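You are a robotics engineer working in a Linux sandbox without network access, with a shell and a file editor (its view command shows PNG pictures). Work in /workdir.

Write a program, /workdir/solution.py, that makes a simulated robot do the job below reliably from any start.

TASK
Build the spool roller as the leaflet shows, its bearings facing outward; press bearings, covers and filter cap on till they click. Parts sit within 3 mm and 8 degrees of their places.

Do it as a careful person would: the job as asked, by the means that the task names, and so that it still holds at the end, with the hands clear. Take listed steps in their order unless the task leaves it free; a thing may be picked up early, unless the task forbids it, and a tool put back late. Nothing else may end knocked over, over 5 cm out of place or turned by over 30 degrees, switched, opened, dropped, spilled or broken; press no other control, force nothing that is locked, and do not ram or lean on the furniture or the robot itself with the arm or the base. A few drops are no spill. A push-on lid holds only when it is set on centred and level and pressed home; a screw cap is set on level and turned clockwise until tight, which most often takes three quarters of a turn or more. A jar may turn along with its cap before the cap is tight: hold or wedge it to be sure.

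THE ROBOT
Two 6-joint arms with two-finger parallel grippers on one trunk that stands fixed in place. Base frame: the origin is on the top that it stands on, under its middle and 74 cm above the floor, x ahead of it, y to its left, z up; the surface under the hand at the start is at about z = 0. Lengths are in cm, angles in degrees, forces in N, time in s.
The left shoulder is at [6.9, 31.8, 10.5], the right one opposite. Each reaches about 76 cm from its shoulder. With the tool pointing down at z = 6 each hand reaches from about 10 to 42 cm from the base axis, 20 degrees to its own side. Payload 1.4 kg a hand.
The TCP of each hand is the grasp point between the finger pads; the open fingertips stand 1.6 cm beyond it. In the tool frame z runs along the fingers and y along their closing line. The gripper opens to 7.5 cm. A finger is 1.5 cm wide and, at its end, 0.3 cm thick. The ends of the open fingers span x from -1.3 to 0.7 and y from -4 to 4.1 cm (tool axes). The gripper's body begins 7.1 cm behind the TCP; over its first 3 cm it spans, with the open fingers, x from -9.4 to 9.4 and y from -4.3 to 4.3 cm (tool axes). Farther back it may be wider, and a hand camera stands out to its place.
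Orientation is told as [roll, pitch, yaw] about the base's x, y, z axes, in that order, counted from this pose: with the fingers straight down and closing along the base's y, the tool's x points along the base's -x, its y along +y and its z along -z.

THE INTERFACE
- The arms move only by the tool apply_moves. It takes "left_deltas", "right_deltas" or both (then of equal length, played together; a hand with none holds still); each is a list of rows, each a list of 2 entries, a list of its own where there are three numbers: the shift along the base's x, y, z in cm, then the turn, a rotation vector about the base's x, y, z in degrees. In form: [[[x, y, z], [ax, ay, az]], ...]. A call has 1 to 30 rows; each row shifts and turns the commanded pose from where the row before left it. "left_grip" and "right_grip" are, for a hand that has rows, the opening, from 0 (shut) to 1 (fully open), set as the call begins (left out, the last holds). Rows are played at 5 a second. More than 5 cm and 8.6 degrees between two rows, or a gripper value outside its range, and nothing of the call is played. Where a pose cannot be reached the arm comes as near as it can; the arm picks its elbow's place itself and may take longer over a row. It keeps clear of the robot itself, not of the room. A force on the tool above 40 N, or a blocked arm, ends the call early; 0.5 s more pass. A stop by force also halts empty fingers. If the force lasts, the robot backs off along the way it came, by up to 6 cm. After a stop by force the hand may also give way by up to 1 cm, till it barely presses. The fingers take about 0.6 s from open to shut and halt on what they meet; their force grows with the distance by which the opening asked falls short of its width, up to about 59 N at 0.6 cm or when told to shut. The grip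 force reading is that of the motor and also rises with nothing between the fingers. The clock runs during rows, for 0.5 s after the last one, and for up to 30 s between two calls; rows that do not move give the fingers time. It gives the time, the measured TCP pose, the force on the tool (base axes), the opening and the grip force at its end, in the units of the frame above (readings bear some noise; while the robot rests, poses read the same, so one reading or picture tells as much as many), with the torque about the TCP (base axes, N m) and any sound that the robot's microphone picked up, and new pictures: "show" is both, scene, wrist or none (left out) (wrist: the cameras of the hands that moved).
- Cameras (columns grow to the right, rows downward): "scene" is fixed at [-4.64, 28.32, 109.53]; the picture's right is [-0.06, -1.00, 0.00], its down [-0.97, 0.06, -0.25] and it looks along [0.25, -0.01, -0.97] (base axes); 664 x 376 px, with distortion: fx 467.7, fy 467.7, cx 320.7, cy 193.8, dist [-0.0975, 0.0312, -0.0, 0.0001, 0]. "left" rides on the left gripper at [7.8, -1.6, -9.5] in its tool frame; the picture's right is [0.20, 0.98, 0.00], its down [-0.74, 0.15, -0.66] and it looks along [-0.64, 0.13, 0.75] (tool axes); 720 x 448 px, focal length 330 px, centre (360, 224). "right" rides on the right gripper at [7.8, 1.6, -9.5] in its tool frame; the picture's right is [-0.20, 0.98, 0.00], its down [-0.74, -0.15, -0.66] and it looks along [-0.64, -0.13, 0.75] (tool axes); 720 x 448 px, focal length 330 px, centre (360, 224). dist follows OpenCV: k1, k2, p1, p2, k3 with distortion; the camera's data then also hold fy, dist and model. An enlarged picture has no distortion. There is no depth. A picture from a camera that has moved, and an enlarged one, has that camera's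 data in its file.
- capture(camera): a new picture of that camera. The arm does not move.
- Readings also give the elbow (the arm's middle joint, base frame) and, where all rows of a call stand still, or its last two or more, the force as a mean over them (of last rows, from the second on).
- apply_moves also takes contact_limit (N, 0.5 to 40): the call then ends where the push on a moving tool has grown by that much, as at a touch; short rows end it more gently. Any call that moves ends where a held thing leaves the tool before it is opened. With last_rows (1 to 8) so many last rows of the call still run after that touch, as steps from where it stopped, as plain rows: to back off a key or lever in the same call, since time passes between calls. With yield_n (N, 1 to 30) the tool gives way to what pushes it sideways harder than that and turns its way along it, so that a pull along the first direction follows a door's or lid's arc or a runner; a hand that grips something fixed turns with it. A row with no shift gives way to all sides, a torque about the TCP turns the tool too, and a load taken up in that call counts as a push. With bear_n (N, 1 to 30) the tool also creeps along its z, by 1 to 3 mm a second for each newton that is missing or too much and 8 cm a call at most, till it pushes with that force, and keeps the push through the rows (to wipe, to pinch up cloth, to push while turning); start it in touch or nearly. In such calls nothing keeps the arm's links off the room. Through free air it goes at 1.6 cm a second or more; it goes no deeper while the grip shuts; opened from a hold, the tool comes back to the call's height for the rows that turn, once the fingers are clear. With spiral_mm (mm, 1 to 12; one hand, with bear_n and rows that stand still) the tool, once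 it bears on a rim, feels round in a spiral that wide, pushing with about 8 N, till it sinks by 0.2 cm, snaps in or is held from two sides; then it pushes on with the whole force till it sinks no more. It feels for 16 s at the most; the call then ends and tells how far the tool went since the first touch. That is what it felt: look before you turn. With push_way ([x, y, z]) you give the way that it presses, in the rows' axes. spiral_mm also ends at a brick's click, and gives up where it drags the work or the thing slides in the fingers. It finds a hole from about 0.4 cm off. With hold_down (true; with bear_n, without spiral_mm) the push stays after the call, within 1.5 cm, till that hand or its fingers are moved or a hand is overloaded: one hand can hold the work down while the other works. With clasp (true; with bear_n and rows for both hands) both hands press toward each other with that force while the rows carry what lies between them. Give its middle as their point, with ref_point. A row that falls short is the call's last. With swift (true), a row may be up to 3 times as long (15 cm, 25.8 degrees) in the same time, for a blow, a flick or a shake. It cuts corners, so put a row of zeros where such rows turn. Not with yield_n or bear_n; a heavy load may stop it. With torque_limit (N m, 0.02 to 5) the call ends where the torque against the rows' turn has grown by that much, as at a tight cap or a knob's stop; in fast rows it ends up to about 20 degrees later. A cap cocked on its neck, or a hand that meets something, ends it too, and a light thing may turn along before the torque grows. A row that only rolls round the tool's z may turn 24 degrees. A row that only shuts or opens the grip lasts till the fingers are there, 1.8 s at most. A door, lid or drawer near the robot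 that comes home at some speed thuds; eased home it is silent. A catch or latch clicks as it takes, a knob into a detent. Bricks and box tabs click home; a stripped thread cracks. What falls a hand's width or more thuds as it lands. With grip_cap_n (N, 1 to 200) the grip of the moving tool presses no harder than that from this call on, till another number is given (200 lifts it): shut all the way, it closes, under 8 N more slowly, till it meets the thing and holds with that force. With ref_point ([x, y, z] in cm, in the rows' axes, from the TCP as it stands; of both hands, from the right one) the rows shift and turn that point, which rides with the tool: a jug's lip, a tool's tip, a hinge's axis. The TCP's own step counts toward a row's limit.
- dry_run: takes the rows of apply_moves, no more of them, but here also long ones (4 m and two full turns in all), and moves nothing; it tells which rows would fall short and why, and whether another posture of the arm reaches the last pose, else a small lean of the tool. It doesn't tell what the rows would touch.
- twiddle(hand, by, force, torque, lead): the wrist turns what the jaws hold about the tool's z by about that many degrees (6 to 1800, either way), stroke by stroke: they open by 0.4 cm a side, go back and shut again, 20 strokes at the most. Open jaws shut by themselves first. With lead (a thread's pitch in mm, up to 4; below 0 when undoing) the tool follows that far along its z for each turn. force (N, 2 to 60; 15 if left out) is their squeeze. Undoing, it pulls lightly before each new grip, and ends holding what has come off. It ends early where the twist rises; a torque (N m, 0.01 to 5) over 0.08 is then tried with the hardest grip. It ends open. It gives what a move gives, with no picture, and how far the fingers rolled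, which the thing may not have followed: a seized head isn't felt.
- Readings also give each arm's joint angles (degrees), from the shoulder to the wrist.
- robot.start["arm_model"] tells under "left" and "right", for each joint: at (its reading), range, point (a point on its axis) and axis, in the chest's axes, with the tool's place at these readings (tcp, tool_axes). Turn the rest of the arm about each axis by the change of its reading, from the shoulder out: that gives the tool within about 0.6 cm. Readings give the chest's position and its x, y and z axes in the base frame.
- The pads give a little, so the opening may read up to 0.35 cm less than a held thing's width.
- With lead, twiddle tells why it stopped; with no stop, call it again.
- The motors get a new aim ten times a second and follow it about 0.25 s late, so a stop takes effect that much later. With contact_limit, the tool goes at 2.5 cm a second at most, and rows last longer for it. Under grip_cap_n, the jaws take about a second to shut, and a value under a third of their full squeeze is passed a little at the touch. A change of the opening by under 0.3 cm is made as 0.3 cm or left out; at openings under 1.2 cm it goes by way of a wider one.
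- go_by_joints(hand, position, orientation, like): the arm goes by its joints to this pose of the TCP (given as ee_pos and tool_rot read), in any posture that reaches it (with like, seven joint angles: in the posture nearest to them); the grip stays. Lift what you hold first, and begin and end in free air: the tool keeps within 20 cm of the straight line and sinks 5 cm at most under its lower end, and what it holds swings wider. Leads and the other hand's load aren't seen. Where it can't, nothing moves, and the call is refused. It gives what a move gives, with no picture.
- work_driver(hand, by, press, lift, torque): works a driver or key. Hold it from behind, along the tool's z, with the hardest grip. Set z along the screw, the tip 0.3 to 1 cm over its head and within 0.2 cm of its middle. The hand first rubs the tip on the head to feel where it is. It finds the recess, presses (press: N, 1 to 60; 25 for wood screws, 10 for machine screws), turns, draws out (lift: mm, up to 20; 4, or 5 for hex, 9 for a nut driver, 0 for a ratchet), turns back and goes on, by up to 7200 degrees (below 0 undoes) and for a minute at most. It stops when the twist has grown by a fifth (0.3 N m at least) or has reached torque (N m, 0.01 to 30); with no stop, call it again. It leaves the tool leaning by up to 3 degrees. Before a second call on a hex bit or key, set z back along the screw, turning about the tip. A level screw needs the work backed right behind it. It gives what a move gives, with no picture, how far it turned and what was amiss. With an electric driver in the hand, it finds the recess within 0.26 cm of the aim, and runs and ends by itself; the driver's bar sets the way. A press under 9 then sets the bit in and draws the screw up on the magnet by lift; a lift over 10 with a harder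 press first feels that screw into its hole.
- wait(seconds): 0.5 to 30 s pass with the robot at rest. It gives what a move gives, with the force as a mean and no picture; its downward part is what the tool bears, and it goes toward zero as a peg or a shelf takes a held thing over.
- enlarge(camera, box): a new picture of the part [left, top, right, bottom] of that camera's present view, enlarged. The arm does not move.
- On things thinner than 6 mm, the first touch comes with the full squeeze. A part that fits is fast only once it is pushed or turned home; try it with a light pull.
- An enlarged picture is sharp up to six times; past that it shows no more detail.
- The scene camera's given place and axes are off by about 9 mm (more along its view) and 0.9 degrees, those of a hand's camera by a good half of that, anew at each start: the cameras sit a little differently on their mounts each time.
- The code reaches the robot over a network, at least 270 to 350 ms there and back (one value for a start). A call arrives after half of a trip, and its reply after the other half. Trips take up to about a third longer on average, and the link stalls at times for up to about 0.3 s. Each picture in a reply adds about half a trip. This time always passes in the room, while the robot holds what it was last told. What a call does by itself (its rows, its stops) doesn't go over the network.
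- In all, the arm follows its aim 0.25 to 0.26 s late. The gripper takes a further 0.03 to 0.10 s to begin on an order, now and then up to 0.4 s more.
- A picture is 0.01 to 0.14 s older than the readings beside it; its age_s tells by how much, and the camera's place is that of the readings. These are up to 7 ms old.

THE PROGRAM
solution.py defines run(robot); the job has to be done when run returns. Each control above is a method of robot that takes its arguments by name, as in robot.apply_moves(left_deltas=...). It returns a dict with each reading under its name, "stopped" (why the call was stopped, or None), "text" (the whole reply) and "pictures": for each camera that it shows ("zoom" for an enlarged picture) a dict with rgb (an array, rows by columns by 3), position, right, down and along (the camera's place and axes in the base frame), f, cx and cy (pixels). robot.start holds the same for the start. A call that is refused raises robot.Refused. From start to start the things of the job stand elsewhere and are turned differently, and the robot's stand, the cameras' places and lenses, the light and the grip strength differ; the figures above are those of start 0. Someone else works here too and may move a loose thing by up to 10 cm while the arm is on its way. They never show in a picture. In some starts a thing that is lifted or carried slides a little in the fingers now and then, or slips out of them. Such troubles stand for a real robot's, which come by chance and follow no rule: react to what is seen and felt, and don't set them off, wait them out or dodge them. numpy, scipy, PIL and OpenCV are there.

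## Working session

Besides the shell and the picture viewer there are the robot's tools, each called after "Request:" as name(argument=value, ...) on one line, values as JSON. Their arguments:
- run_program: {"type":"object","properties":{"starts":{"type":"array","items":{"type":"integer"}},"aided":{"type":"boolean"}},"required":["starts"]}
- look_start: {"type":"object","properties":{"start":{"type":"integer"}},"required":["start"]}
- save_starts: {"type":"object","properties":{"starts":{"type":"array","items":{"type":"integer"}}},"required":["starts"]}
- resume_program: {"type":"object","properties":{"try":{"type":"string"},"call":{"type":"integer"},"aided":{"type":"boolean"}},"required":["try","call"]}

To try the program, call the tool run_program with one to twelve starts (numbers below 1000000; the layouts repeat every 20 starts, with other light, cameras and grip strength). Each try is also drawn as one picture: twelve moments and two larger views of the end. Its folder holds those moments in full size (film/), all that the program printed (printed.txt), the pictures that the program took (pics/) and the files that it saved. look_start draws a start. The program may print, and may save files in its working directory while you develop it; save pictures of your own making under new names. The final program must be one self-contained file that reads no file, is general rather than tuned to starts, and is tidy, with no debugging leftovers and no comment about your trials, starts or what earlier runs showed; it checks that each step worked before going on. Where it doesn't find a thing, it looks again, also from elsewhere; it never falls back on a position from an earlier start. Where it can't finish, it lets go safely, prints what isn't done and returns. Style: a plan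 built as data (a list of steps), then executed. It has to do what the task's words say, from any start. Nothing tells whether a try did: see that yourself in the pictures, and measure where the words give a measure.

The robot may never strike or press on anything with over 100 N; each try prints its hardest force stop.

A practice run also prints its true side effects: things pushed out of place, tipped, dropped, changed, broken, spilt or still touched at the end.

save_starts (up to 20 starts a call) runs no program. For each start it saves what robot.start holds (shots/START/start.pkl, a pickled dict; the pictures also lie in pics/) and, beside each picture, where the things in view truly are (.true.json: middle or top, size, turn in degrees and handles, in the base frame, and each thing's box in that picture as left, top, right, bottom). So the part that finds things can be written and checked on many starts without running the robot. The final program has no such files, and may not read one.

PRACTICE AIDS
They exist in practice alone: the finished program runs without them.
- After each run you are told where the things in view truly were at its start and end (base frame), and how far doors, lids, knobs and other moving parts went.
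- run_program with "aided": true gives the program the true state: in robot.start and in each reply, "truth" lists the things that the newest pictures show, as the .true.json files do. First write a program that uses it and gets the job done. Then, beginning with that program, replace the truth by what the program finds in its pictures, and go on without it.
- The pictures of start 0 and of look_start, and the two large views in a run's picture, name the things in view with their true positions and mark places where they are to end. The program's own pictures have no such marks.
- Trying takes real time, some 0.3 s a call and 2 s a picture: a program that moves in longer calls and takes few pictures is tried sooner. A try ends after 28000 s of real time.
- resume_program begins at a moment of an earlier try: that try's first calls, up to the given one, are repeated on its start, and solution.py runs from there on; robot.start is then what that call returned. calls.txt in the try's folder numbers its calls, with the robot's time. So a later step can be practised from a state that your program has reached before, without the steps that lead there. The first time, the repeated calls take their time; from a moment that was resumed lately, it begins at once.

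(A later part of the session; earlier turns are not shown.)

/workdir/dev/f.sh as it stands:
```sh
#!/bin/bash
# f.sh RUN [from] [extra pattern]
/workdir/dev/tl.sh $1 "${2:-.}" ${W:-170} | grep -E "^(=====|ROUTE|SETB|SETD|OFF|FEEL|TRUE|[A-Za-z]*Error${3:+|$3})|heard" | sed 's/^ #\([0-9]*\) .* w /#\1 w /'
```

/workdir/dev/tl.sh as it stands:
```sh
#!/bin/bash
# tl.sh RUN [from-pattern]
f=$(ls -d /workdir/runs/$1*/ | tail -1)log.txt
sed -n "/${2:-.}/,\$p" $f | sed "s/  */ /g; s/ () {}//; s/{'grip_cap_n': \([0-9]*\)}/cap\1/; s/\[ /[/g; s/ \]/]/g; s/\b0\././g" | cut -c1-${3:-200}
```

Request:
run_program(starts=[21,24,27,32,35,36,39], aided=true)

```text
start 21: the program ran to its end; ended at 1418 s after 852 calls; force stops 0; side effects: none; picture: runs/024_start21/film.png
truly, at the start (base frame, cm): roller cheek middle [25.0, 34.1, 2.4], turned -154.0 degrees; roller cheek middle [41.5, 35.0, 1.9], turned 18.0 degrees; filter cup middle [32.4, 57.3, 1.4], turned 2.0 degrees; felt plug middle [43.8, 50.9, 1.0], turned 89.0 degrees; skate bearing middle [25.0, -0.9, 2.0], turned -93.0 degrees; skate bearing middle [24.7, -6.6, 2.0], turned -93.0 degrees; bearing cover middle [39.2, -11.3, 1.9], turned -17.0 degrees; skate bearing middle [24.4, -12.3, 2.0], turned -93.0 degrees; skate bearing middle [24.0, -18.0, 2.0], turned -93.0 degrees; bearing cover middle [37.3, -19.9, 1.5], turned 174.0 degrees; filter cap middle [23.0, 43.2, 2.0], turned -39.0 degrees; blue shorts middle [43.9, -37.2, 3.2], its own corners (two of the hem, then the upper outer ends) [[39.9, -42.0, 0.1], [50.9, -40.1, 0.1], [52.6, -42.3, 2.6], [39.6, -46.3, 0.5]], the middle of its top edge [52.4, -38.0, 4.5], 19% lying open; bearing board middle [31.0, -9.8, 1.0], turned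 -93.0 degrees; yellow t-shirt middle [42.9, 67.6, 3.5], its own corners (two of the hem, then the upper outer ends) [[36.9, 65.2, 0.1], [42.0, 69.9, 0.1], [53.5, 66.5, 0.1], [45.4, 63.7, 0.1]], the middle of its top edge [44.5, 65.5, 7.7], 17% lying open; cheek board middle [30.9, 41.6, 0.8], turned -91.0 degrees
truly, at the end (base frame, cm): roller cheek middle [31.9, 18.8, 3.4], turned 90.0 degrees; roller cheek middle [25.6, 18.8, 3.4], turned -90.0 degrees; filter cup middle [28.8, 9.1, 5.0], turned 104.0 degrees; felt plug middle [28.7, 9.1, 6.2], turned 114.0 degrees; skate bearing middle [25.5, 14.3, 4.2], turned 95.0 degrees; skate bearing middle [25.5, 23.3, 4.2], turned 97.0 degrees; bearing cover middle [24.5, 18.8, 4.1], turned 90.0 degrees; skate bearing middle [32.0, 14.3, 4.2], turned -3.0 degrees; skate bearing middle [32.0, 23.3, 4.2], turned -91.0 degrees; bearing cover middle [33.0, 18.8, 4.1], turned -90.0 degrees; filter cap middle [28.8, 9.1, 6.9], turned -65.0 degrees; cheek board middle [30.9, 41.6, 0.8], turned -91.0 degrees; roller base middle [28.8, 16.0, 2.3], turned -90.0 degrees; bearing board middle [31.1, -9.7, 1.0], turned -94.0 degrees; blue shorts middle [43.9, -37.2, 3.2], its own corners (two of the hem, then the upper outer ends) [[39.9, -42.0, 0.1], [50.9, -40.1, 0.1], [52.6, -42.3, 2.6], [39.6, -46.3, 0.5]], the middle of its top edge [52.4, -38.0, 4.5], 19% lying open; yellow t-shirt middle [42.9, 67.5, 3.3], its own corners (two of the hem, then the upper outer ends) [[36.9, 65.2, 0.1], [42.0, 69.9, 0.1], [53.5, 66.5, 0.2], [45.4, 63.7, 0.1]], the middle of its top edge [44.0, 64.6, 6.9], 17% lying open
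Done: near cheek
Done: far cheek
Done: first near bearing
Done: second near bearing
Done: near cover
Done: first far bearing
Done: second far bearing
Done: far cover
Done: filter cup
Done: felt plug
Done: filter cap
The spool roller is built.

start 24: the program ran to its end; ended at 1453 s after 822 calls; force stops 0; side effects: none; picture: runs/024_start24/film.png
truly, at the start (base frame, cm): roller cheek middle [25.9, 37.6, 2.6], turned -90.0 degrees; roller cheek middle [35.4, 37.6, 2.6], turned -90.0 degrees; filter cup middle [43.7, 33.5, 1.4], turned 89.0 degrees; felt plug middle [37.3, 48.1, 2.1], turned 150.0 degrees; skate bearing middle [23.9, -0.3, 2.0], turned -90.0 degrees; skate bearing middle [23.9, -6.0, 2.0], turned -90.0 degrees; bearing cover middle [33.0, -18.8, 1.5], turned -163.0 degrees; skate bearing middle [23.9, -11.7, 2.0], turned -90.0 degrees; skate bearing middle [23.9, -17.4, 2.0], turned -90.0 degrees; bearing cover middle [42.1, 2.7, 1.1], turned -67.0 degrees; filter cap middle [41.4, 53.3, 1.7], turned 26.0 degrees; blue shorts middle [43.9, -37.2, 3.2], its own corners (two of the hem, then the upper outer ends) [[39.9, -42.0, 0.1], [50.9, -40.1, 0.1], [52.6, -42.3, 2.6], [39.6, -46.3, 0.5]], the middle of its top edge [52.4, -38.0, 4.5], 19% lying open; cheek board middle [30.6, 41.6, 0.8], turned -90.0 degrees; roller leaflet middle [57.7, 22.8, 13.3], turned -89.0 degrees; roller base middle [28.8, 16.0, 2.3], turned -90.0 degrees; bearing board middle [30.4, -8.8, 1.0], turned -90.0 degrees
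truly, at the end (base frame, cm): roller cheek middle [31.9, 18.8, 3.4], turned 90.0 degrees; roller cheek middle [25.5, 18.8, 3.4], turned -90.0 degrees; filter cup middle [28.6, 9.1, 5.0], turned -92.0 degrees; felt plug middle [28.7, 9.1, 6.2], turned 161.0 degrees; skate bearing middle [31.9, 23.3, 4.2], turned -84.0 degrees; skate bearing middle [25.5, 23.3, 4.2], turned -104.0 degrees; bearing cover middle [32.9, 18.8, 4.1], turned -90.0 degrees; skate bearing middle [25.4, 14.3, 4.2], turned 105.0 degrees; skate bearing middle [31.9, 14.3, 4.2], turned -89.0 degrees; bearing cover middle [24.4, 18.8, 4.1], turned -90.0 degrees; filter cap middle [28.6, 9.1, 6.9], turned -35.0 degrees; cheek board middle [30.6, 41.6, 0.8], turned -90.0 degrees; bearing board middle [30.4, -8.8, 1.0], turned -90.0 degrees; roller base middle [28.7, 16.0, 2.3], turned -90.0 degrees; blue shorts middle [43.9, -37.2, 3.2], its own corners (two of the hem, then the upper outer ends) [[39.9, -42.0, 0.1], [50.9, -40.1, 0.1], [52.6, -42.3, 2.6], [39.6, -46.3, 0.5]], the middle of its top edge [52.4, -38.0, 4.5], 19% lying open; roller leaflet middle [57.7, 22.8, 13.3], turned -89.0 degrees
Done: near cheek
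Done: far cheek
Done: first near bearing
Done: second near bearing
Done: near cover
Done: first far bearing
Done: second far bearing
Done: far cover
Done: filter cup
Done: felt plug
Done: filter cap
The spool roller is built.

start 27: the program ran to its end; ended at 1523 s after 897 calls; force stops 0; side effects: none; picture: runs/024_start27/film.png
truly, at the start (base frame, cm): roller cheek middle [26.5, 38.0, 2.6], turned -89.0 degrees; roller cheek middle [38.6, 40.4, 2.6], turned -152.0 degrees; filter cup middle [35.8, 57.4, 1.4], turned -179.0 degrees; felt plug middle [18.7, 44.3, 1.0], turned 88.0 degrees; skate bearing middle [24.3, -1.0, 2.0], turned -90.0 degrees; skate bearing middle [24.3, -6.7, 2.0], turned -90.0 degrees; bearing cover middle [37.3, -0.5, 1.5], turned 135.0 degrees; skate bearing middle [24.3, -12.4, 2.0], turned -90.0 degrees; skate bearing middle [24.3, -18.1, 2.0], turned -90.0 degrees; bearing cover middle [41.5, -15.5, 1.3], turned 111.0 degrees; filter cap middle [30.0, 52.9, 2.0], turned 101.0 degrees; blue shorts middle [43.9, -37.2, 3.2], its own corners (two of the hem, then the upper outer ends) [[39.9, -42.0, 0.1], [50.9, -40.1, 0.1], [52.6, -42.3, 2.6], [39.6, -46.3, 0.5]], the middle of its top edge [52.4, -38.0, 4.5], 19% lying open; yellow t-shirt middle [42.9, 67.6, 3.5], its own corners (two of the hem, then the upper outer ends) [[36.9, 65.2, 0.1], [42.0, 69.9, 0.1], [53.5, 66.5, 0.1], [45.4, 63.7, 0.1]], the middle of its top edge [44.5, 65.5, 7.7], 17% lying open; bearing board middle [30.8, -9.5, 1.0], turned -90.0 degrees; cheek board middle [31.1, 42.1, 0.8], turned -89.0 degrees
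truly, at the end (base frame, cm): roller cheek middle [32.1, 18.8, 3.4], turned 90.0 degrees; roller cheek middle [25.7, 18.8, 3.4], turned -90.0 degrees; filter cup middle [28.9, 9.1, 5.0], turned 73.0 degrees; felt plug middle [28.9, 9.2, 6.2], turned 89.0 degrees; skate bearing middle [25.7, 23.3, 4.2], turned -95.0 degrees; skate bearing middle [25.6, 14.3, 4.2], turned 128.0 degrees; bearing cover middle [24.6, 18.8, 4.1], turned -90.0 degrees; skate bearing middle [32.1, 23.3, 4.2], turned -88.0 degrees; skate bearing middle [32.1, 14.3, 4.2], turned 63.0 degrees; bearing cover middle [33.2, 18.8, 4.1], turned -90.0 degrees; filter cap middle [28.9, 9.1, 6.9], turned -54.0 degrees; cheek board middle [31.1, 42.1, 0.8], turned -89.0 degrees; roller base middle [28.9, 16.0, 2.3], turned -90.0 degrees; bearing board middle [30.8, -9.6, 1.0], turned -90.0 degrees; blue shorts middle [43.9, -37.2, 3.2], its own corners (two of the hem, then the upper outer ends) [[39.9, -42.0, 0.1], [50.9, -40.1, 0.1], [52.6, -42.3, 2.6], [39.6, -46.3, 0.5]], the middle of its top edge [52.4, -38.0, 4.5], 19% lying open; roller leaflet middle [59.4, 24.5, 13.3], turned -92.0 degrees
Done: near cheek
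Done: far cheek
Done: first near bearing
Done: second near bearing
Setback: the cover slipped out of the right hand
Setback: the cover slipped out of the left hand
Done: near cover
Done: first far bearing
Done: second far bearing
Done: far cover
Done: filter cup
Setback: the plug does not show in the left hand
Done: felt plug
Done: filter cap
The spool roller is built.

start 32: the program ran to its end; ended at 1525 s after 799 calls; force stops 0; side effects: none; picture: runs/024_start32/film.png
truly, at the start (base frame, cm): roller cheek middle [24.1, 41.1, 2.4], turned -161.0 degrees; roller cheek middle [39.8, 43.6, 2.1], turned 107.0 degrees; filter cup middle [40.0, 54.1, 2.2], turned 59.0 degrees; felt plug middle [24.4, 55.3, 2.1], turned 160.0 degrees; skate bearing middle [24.3, 4.0, 2.0], turned -90.0 degrees; skate bearing middle [24.3, -1.7, 2.0], turned -90.0 degrees; bearing cover middle [29.2, -4.4, 2.1], turned 100.0 degrees; skate bearing middle [24.3, -7.4, 2.0], turned -90.0 degrees; skate bearing middle [24.3, -13.1, 2.0], turned -90.0 degrees; bearing cover middle [41.8, 8.4, 1.3], turned 64.0 degrees; filter cap middle [31.6, 59.9, 1.7], turned -171.0 degrees; blue shorts middle [43.9, -32.2, 3.2], its own corners (two of the hem, then the upper outer ends) [[39.9, -37.0, 0.1], [50.9, -35.1, 0.1], [52.6, -37.3, 2.6], [39.6, -41.3, 0.5]], the middle of its top edge [52.4, -33.0, 4.5], 19% lying open; cheek board middle [30.8, 46.5, 0.8], turned -90.0 degrees; bearing board middle [30.8, -4.5, 1.0], turned -90.0 degrees; yellow t-shirt middle [42.9, 72.6, 3.5], its own corners (two of the hem, then the upper outer ends) [[36.9, 70.2, 0.1], [42.0, 74.9, 0.1], [53.5, 71.5, 0.1], [45.4, 68.7, 0.1]], the middle of its top edge [44.5, 70.5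, 7.7], 17% lying open; roller base middle [28.8, 21.0, 2.3], turned -90.0 degrees
truly, at the end (base frame, cm): roller cheek middle [32.1, 23.9, 3.4], turned 90.0 degrees; roller cheek middle [25.7, 23.9, 3.4], turned -90.0 degrees; filter cup middle [40.0, 54.1, 2.2], turned 59.0 degrees; felt plug middle [24.4, 55.3, 2.1], turned 160.0 degrees; skate bearing middle [25.7, 28.4, 4.2], turned -90.0 degrees; bearing cover middle [24.6, 23.9, 4.1], turned 90.0 degrees; skate bearing middle [32.2, 28.4, 4.2], turned 88.0 degrees; bearing cover middle [13.4, 8.5, 1.4], turned 101.0 degrees; filter cap middle [31.6, 59.9, 1.7], turned -171.0 degrees; cheek board middle [30.8, 46.5, 0.8], turned -90.0 degrees; roller base middle [28.9, 21.0, 2.3], turned -90.0 degrees; blue shorts middle [43.9, -32.2, 3.2], its own corners (two of the hem, then the upper outer ends) [[39.9, -37.0, 0.1], [50.9, -35.1, 0.1], [52.6, -37.3, 2.6], [39.6, -41.3, 0.5]], the middle of its top edge [52.4, -33.0, 4.5], 19% lying open; bearing board middle [30.8, -4.5, 1.0], turned -90.0 degrees; roller leaflet middle [60.4, 29.4, 13.3], turned -88.0 degrees
Setback: stopped in row 6 (left hand): the held thing left the tool; the commanded pose is now the measured one
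Setback: the cheek slipped out of the left hand
Done: near cheek
Done: far cheek
Done: first near bearing
Done: second near bearing
Done: near cover
Done: first far bearing
Done: second far bearing
Setback: the far cover has fallen off
Setback: the cover cannot be got at
Setback: the cover is not where it was
Setback: the fingers did not close on the cover as they should
Setback: the cover does not show in the left hand
Setback: the cover does not show in the left hand
Giving up: no cover is to be seen
Not done: far cover, filter cup, felt plug, filter cap

start 35: the program ran to its end; ended at 1610 s after 931 calls; force stops 0; side effects: none; picture: runs/024_start35/film.png
truly, at the start (base frame, cm): roller cheek middle [19.7, 47.2, 1.6], turned -90.0 degrees; roller cheek middle [41.2, 46.5, 2.0], turned 157.0 degrees; filter cup middle [42.3, 63.4, 1.4], turned 161.0 degrees; felt plug middle [18.7, 61.8, 1.0], turned -90.0 degrees; skate bearing middle [24.3, 9.0, 2.0], turned -90.0 degrees; skate bearing middle [24.3, 3.3, 2.0], turned -90.0 degrees; bearing cover middle [33.1, -5.9, 1.5], turned 60.0 degrees; skate bearing middle [24.3, -2.4, 2.0], turned -90.0 degrees; skate bearing middle [24.3, -8.1, 2.0], turned -90.0 degrees; bearing cover middle [40.2, 8.6, 1.8], turned -122.0 degrees; filter cap middle [35.8, 54.8, 2.0], turned 151.0 degrees; blue shorts middle [43.9, -27.2, 3.2], its own corners (two of the hem, then the upper outer ends) [[39.9, -32.0, 0.1], [50.9, -30.1, 0.1], [52.6, -32.3, 2.6], [39.6, -36.3, 0.5]], the middle of its top edge [52.4, -28.0, 4.5], 19% lying open; cheek board middle [30.8, 51.5, 0.8], turned -90.0 degrees; yellow t-shirt middle [42.9, 77.6, 3.5], its own corners (two of the hem, then the upper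 outer ends) [[36.9, 75.2, 0.1], [42.0, 79.9, 0.1], [53.5, 76.5, 0.1], [45.4, 73.7, 0.1]], the middle of its top edge [44.5, 75.5, 7.7], 17% lying open; bearing board middle [30.8, 0.5, 1.0], turned -90.0 degrees; roller base middle [28.8, 26.0, 2.3], turned -90.0 degrees
truly, at the end (base frame, cm): roller cheek middle [32.0, 28.8, 3.4], turned 90.0 degrees; roller cheek middle [25.7, 28.8, 3.4], turned -90.0 degrees; filter cup middle [28.8, 19.1, 5.0], turned -152.0 degrees; felt plug middle [28.9, 19.1, 6.2], turned 141.0 degrees; skate bearing middle [32.1, 24.3, 4.2], turned 90.0 degrees; skate bearing middle [25.6, 33.3, 4.2], turned -123.0 degrees; bearing cover middle [33.1, 28.8, 4.1], turned -90.0 degrees; skate bearing middle [25.6, 24.3, 4.2], turned -160.0 degrees; skate bearing middle [32.1, 33.3, 4.2], turned 87.0 degrees; bearing cover middle [24.6, 28.8, 4.1], turned 90.0 degrees; filter cap middle [28.8, 19.1, 6.9], turned 148.0 degrees; roller base middle [28.8, 26.0, 2.3], turned -90.0 degrees; cheek board middle [30.8, 51.5, 0.8], turned -90.0 degrees; blue shorts middle [43.9, -27.2, 3.2], its own corners (two of the hem, then the upper outer ends) [[39.9, -32.0, 0.1], [50.9, -30.1, 0.1], [52.6, -32.3, 2.5], [39.6, -36.3, 0.3]], the middle of its top edge [52.4, -28.1, 4.5], 19% lying open; bearing board middle [30.9, 0.5, 1.0], turned -90.0 degrees; roller leaflet middle [60.7, 23.6, 13.3], turned -90.0 degrees
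Done: near cheek
Done: far cheek
Done: first near bearing
Done: second near bearing
Done: near cover
Done: first far bearing
Done: second far bearing
Done: far cover
Setback: the left hand fell short
Done: filter cup
Setback: the fingers did not close on the plug as they should
Done: felt plug
Done: filter cap
The spool roller is built.

start 36: the program ran to its end; ended at 1903 s after 1087 calls; force stops 0; side effects: none; picture: runs/024_start36/film.png
truly, at the start (base frame, cm): roller cheek middle [26.6, 47.3, 2.6], turned -94.0 degrees; roller cheek middle [37.7, 48.4, 2.6], turned 84.0 degrees; filter cup middle [18.2, 42.1, 1.4], turned -97.0 degrees; felt plug middle [31.9, 53.3, 2.1], turned -102.0 degrees; skate bearing middle [24.3, 9.0, 2.0], turned -90.0 degrees; skate bearing middle [24.3, 3.3, 2.0], turned -90.0 degrees; bearing cover middle [35.4, -8.7, 1.5], turned -113.0 degrees; skate bearing middle [24.3, -2.4, 2.0], turned -90.0 degrees; skate bearing middle [24.3, -8.1, 2.0], turned -90.0 degrees; bearing cover middle [39.8, 8.5, 1.5], turned -71.0 degrees; filter cap middle [16.7, 57.0, 1.2], turned 156.0 degrees; blue shorts middle [43.9, -27.2, 3.2], its own corners (two of the hem, then the upper outer ends) [[39.9, -32.0, 0.1], [50.9, -30.1, 0.1], [52.6, -32.3, 2.6], [39.6, -36.3, 0.5]], the middle of its top edge [52.4, -28.0, 4.5], 19% lying open; cheek board middle [31.7, 50.9, 0.8], turned -94.0 degrees; yellow t-shirt middle [42.9, 77.6, 3.5], its own corners (two of the hem, then the upper outer ends) [[36.9, 75.2, 0.1], [42.0, 79.9, 0.1], [53.5, 76.5, 0.1], [45.4, 73.7, 0.1]], the middle of its top edge [44.5, 75.5, 7.7], 17% lying open; bearing board middle [30.8, 0.5, 1.0], turned -90.0 degrees; roller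 base middle [28.8, 26.0, 2.3], turned -90.0 degrees
truly, at the end (base frame, cm): roller cheek middle [32.0, 28.9, 3.4], turned 90.0 degrees; roller cheek middle [25.6, 28.8, 3.4], turned -90.0 degrees; filter cup middle [18.2, 42.1, 1.4], turned -97.0 degrees; felt plug middle [31.9, 53.3, 2.1], turned -102.0 degrees; skate bearing middle [25.5, 33.3, 4.2], turned -88.0 degrees; skate bearing middle [25.6, 24.3, 4.2], turned 96.0 degrees; bearing cover middle [33.2, 29.0, 4.9], turned -88.0 degrees; skate bearing middle [32.1, 24.4, 4.2], turned -59.0 degrees; skate bearing middle [32.0, 33.4, 4.2], turned 75.0 degrees; bearing cover middle [24.5, 28.8, 4.1], turned 90.0 degrees; filter cap middle [16.7, 57.0, 1.2], turned 156.0 degrees; roller base middle [28.8, 26.0, 2.3], turned -90.0 degrees; cheek board middle [31.7, 50.9, 0.8], turned -94.0 degrees; blue shorts middle [43.9, -27.2, 3.2], its own corners (two of the hem, then the upper outer ends) [[39.9, -32.0, 0.1], [50.9, -30.1, 0.1], [52.6, -32.3, 2.6], [39.6, -36.3, 0.5]], the middle of its top edge [52.4, -28.0, 4.5], 19% lying open; bearing board middle [30.8, 0.5, 1.0], turned -90.0 degrees; roller leaflet middle [56.2, 30.4, 13.3], turned -93.0 degrees
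Done: near cheek
Setback: the right hand fell short
Done: far cheek
Done: first near bearing
Done: second near bearing
Done: near cover
Done: first far bearing
Done: second far bearing
Setback: the far cover does not go in
Setback: the far cover does not go in
Setback: the far cover does not go in
Setback: the far cover does not go in
Setback: the far cover does not go in
Setback: the base is not where it was
Setback: the base is not where it was
Setback: the base is not where it was
Setback: the base is not where it was
Setback: the base is not where it was
Setback: the base is not where it was
Setback: the base is not where it was
Setback: the far cover does not click
Setback: the far cover does not click
Not done: far cover, filter cup, felt plug, filter cap

start 39: the program ran to its end; ended at 1642 s after 902 calls; force stops 0; side effects: none; picture: runs/024_start39/film.png
truly, at the start (base frame, cm): roller cheek middle [19.7, 51.3, 1.7], turned -170.0 degrees; roller cheek middle [42.0, 40.8, 1.7], turned 145.0 degrees; filter cup middle [32.4, 52.3, 2.2], turned -23.0 degrees; felt plug middle [22.9, 43.5, 2.1], turned -144.0 degrees; skate bearing middle [24.3, 9.0, 2.0], turned -90.0 degrees; skate bearing middle [24.3, 3.3, 2.0], turned -90.0 degrees; bearing cover middle [41.7, 1.3, 1.2], turned -85.0 degrees; skate bearing middle [24.3, -2.4, 2.0], turned -90.0 degrees; skate bearing middle [24.3, -8.1, 2.0], turned -90.0 degrees; bearing cover middle [28.6, -13.2, 1.1], turned 180.0 degrees; filter cap middle [33.1, 69.3, 1.2], turned 74.0 degrees; blue shorts middle [43.9, -27.2, 3.2], its own corners (two of the hem, then the upper outer ends) [[39.9, -32.0, 0.1], [50.9, -30.1, 0.1], [52.6, -32.3, 2.6], [39.6, -36.3, 0.5]],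 the middle of its top edge [52.4, -28.0, 4.5], 19% lying open; roller base middle [28.8, 26.0, 2.3], turned -90.0 degrees; roller leaflet middle [60.3, 22.8, 13.3], turned -91.0 degrees; cheek board middle [30.8, 51.5, 0.8], turned -90.0 degrees; bearing board middle [30.8, 0.5, 1.0], turned -90.0 degrees
truly, at the end (base frame, cm): roller cheek middle [25.6, 28.8, 3.4], turned -90.0 degrees; roller cheek middle [31.9, 28.9, 3.4], turned 90.0 degrees; filter cup middle [28.9, 19.1, 5.0], turned -165.0 degrees; felt plug middle [28.8, 19.1, 6.2], turned 71.0 degrees; skate bearing middle [32.0, 24.4, 4.2], turned 89.0 degrees; skate bearing middle [32.0, 33.4, 4.2], turned -93.0 degrees; bearing cover middle [24.5, 28.8, 4.1], turned 90.0 degrees; skate bearing middle [25.5, 24.3, 4.2], turned 137.0 degrees; skate bearing middle [25.5, 33.3, 4.2], turned 85.0 degrees; bearing cover middle [33.0, 28.9, 4.1], turned -90.0 degrees; filter cap middle [28.9, 19.1, 6.9], turned -23.0 degrees; roller base middle [28.8, 26.1, 2.3], turned -90.0 degrees; cheek board middle [30.8, 51.5, 0.8], turned -90.0 degrees; blue shorts middle [42.9, -25.7, 2.8], its own corners (two of the hem, then the upper outer ends) [[39.9, -32.1, 0.1], [50.9, -30.1, 0.1], [51.4, -31.1, 4.4], [40.8, -36.2, 1.7]], the middle of its top edge [48.6, -20.5, 7.1], 22% lying open; bearing board middle [30.6, 0.6, 1.0], turned -90.0 degrees; roller leaflet middle [60.3, 22.8, 13.3], turned -91.0 degrees
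Setback: the cheek is not where it was
Done: near cheek
Done: far cheek
Setback: the bearing slipped out of the left hand
Done: first near bearing
Setback: the second near bearing has fallen off
Done: second near bearing
Done: near cover
Done: first far bearing
Done: second far bearing
Done: far cover
Done: filter cup
Done: felt plug
Done: filter cap
The spool roller is built.
```

```bash
cd /workdir; rm -rf runs/024*/pics; dev/f.sh 024_start32 "in hand far cover" "HELD" | head -14; echo; dev/f.sh 024_start36 "in hand far cover" "HELD" | head -24
```

```text
===== CHECKPOINT 599 in hand far cover
OFF [-.55 3.53 1.97] [-1.58 -1.25 -.33] true-est [-.07 .05 -.19]
HELD left slip [-.1 -.03 -.12 .07 .11 .18]
OFF [-.02 . 1.76] [-.42 1.19 .26] true-est [-.24 .12 -.1]
FEEL
OFF [.11 -.09 .89] [.35 -.52 -.31] true-est [-.12 .1 -.07]
OFF [-.04 .06 1.] [-.11 -.31 .07] true-est [-.11 .15 -.12]
OFF [-.06 .28 .31] [-2.77 -2.39 -.06] true-est [-.13 .2 -.31]
===== CHECKPOINT 616 is in far cover
===== CHECKPOINT 619 press far cover
SETBACK the far cover has fallen off
===== CHECKPOINT 627 begin far cover
SETBACK the cover cannot be got at
===== CHECKPOINT 630 begin far cover

===== CHECKPOINT 573 in hand far cover
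OFF [-.56 3.57 1.25] [.26 -.35 -.66] true-est [-.22 .29 .5]
HELD left slip [-.22 .09 .56 .64 .17 -.47]
OFF [-.15 .07 1.81] [-.34 -.37 .] true-est [-.15 .34 .59]
FEEL
OFF [.09 -.06 .84] [-.22 -.2 .17] true-est [-.18 .29 .56]
OFF [.15 -. .76] [-.46 -1.58 .39] true-est [-.2 .33 .62]
OFF [-.02 .09 .87] [-.31 -1.36 .54] true-est [-.08 .3 .52]
OFF [-.05 -.42 .86] [-.47 .77 -.16] true-est [-.1 .35 .66]
OFF [-.14 -.05 .93] [.5 -.56 .17] true-est [-.07 .32 .61]
OFF [-.22 -.32 .91] [-.29 .5 -.3] true-est [-.16 .41 .69]
OFF [-.16 -.28 .99] [-.62 .06 .02] true-est [-.15 .34 .62]
OFF [-.08 -.14 .77] [-.6 -1.6 .24] true-est [-.21 .35 .56]
OFF [-.24 -.05 .84] [-.2 -.92 .43] true-est [-.06 .32 .56]
OFF [.16 .16 .98] [. .38 -.12] true-est [-.12 .31 .6]
OFF [.22 .03 .79] [-.25 -.52 -.05] true-est [-.13 .34 .58]
OFF [.16 .18 .86] [.01 .42 -.07] true-est [-.09 .3 .62]
OFF [-.21 -.57 .88] [-.31 .75 -.15] true-est [-.15 .38 .61]
OFF [-.28 -.54 .9] [1.2 -.14 -.06] true-est [-.17 .31 .64]
OFF [-.25 -.37 1.01] [.54 -.33 -.22] true-est [-.19 .37 .5]
OFF [-.18 -.4 .78] [.23 -1.65 .27] true-est [-.22 .29 .58]
OFF [-.46 -.3 .91] [-.04 -.99 .41] true-est [-.16 .27 .53]
OFF [.31 .31 1.03] [.26 .22 -.43] true-est [-.1 .38 .63]
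OFF [.4 .39 .79] [.02 -.87 -.37] true-est [-.13 .3 .62]
```

```bash
cd /workdir && wc -l src/*.py && ls
```

```text
   81 src/10_geom.py
   86 src/20_mesh.py
   83 src/25_parts.py
   35 src/28_plan.py
  365 src/30_vision.py
  163 src/40_arm.py
  130 src/45_grasps.py
  165 src/50_hand.py
  172 src/60_bench.py
  283 src/70_fetch.py
  188 src/80_mount.py
   42 src/90_run.py
 1793 total
dev
pics
runs
shots
solution.py
src
start0
```

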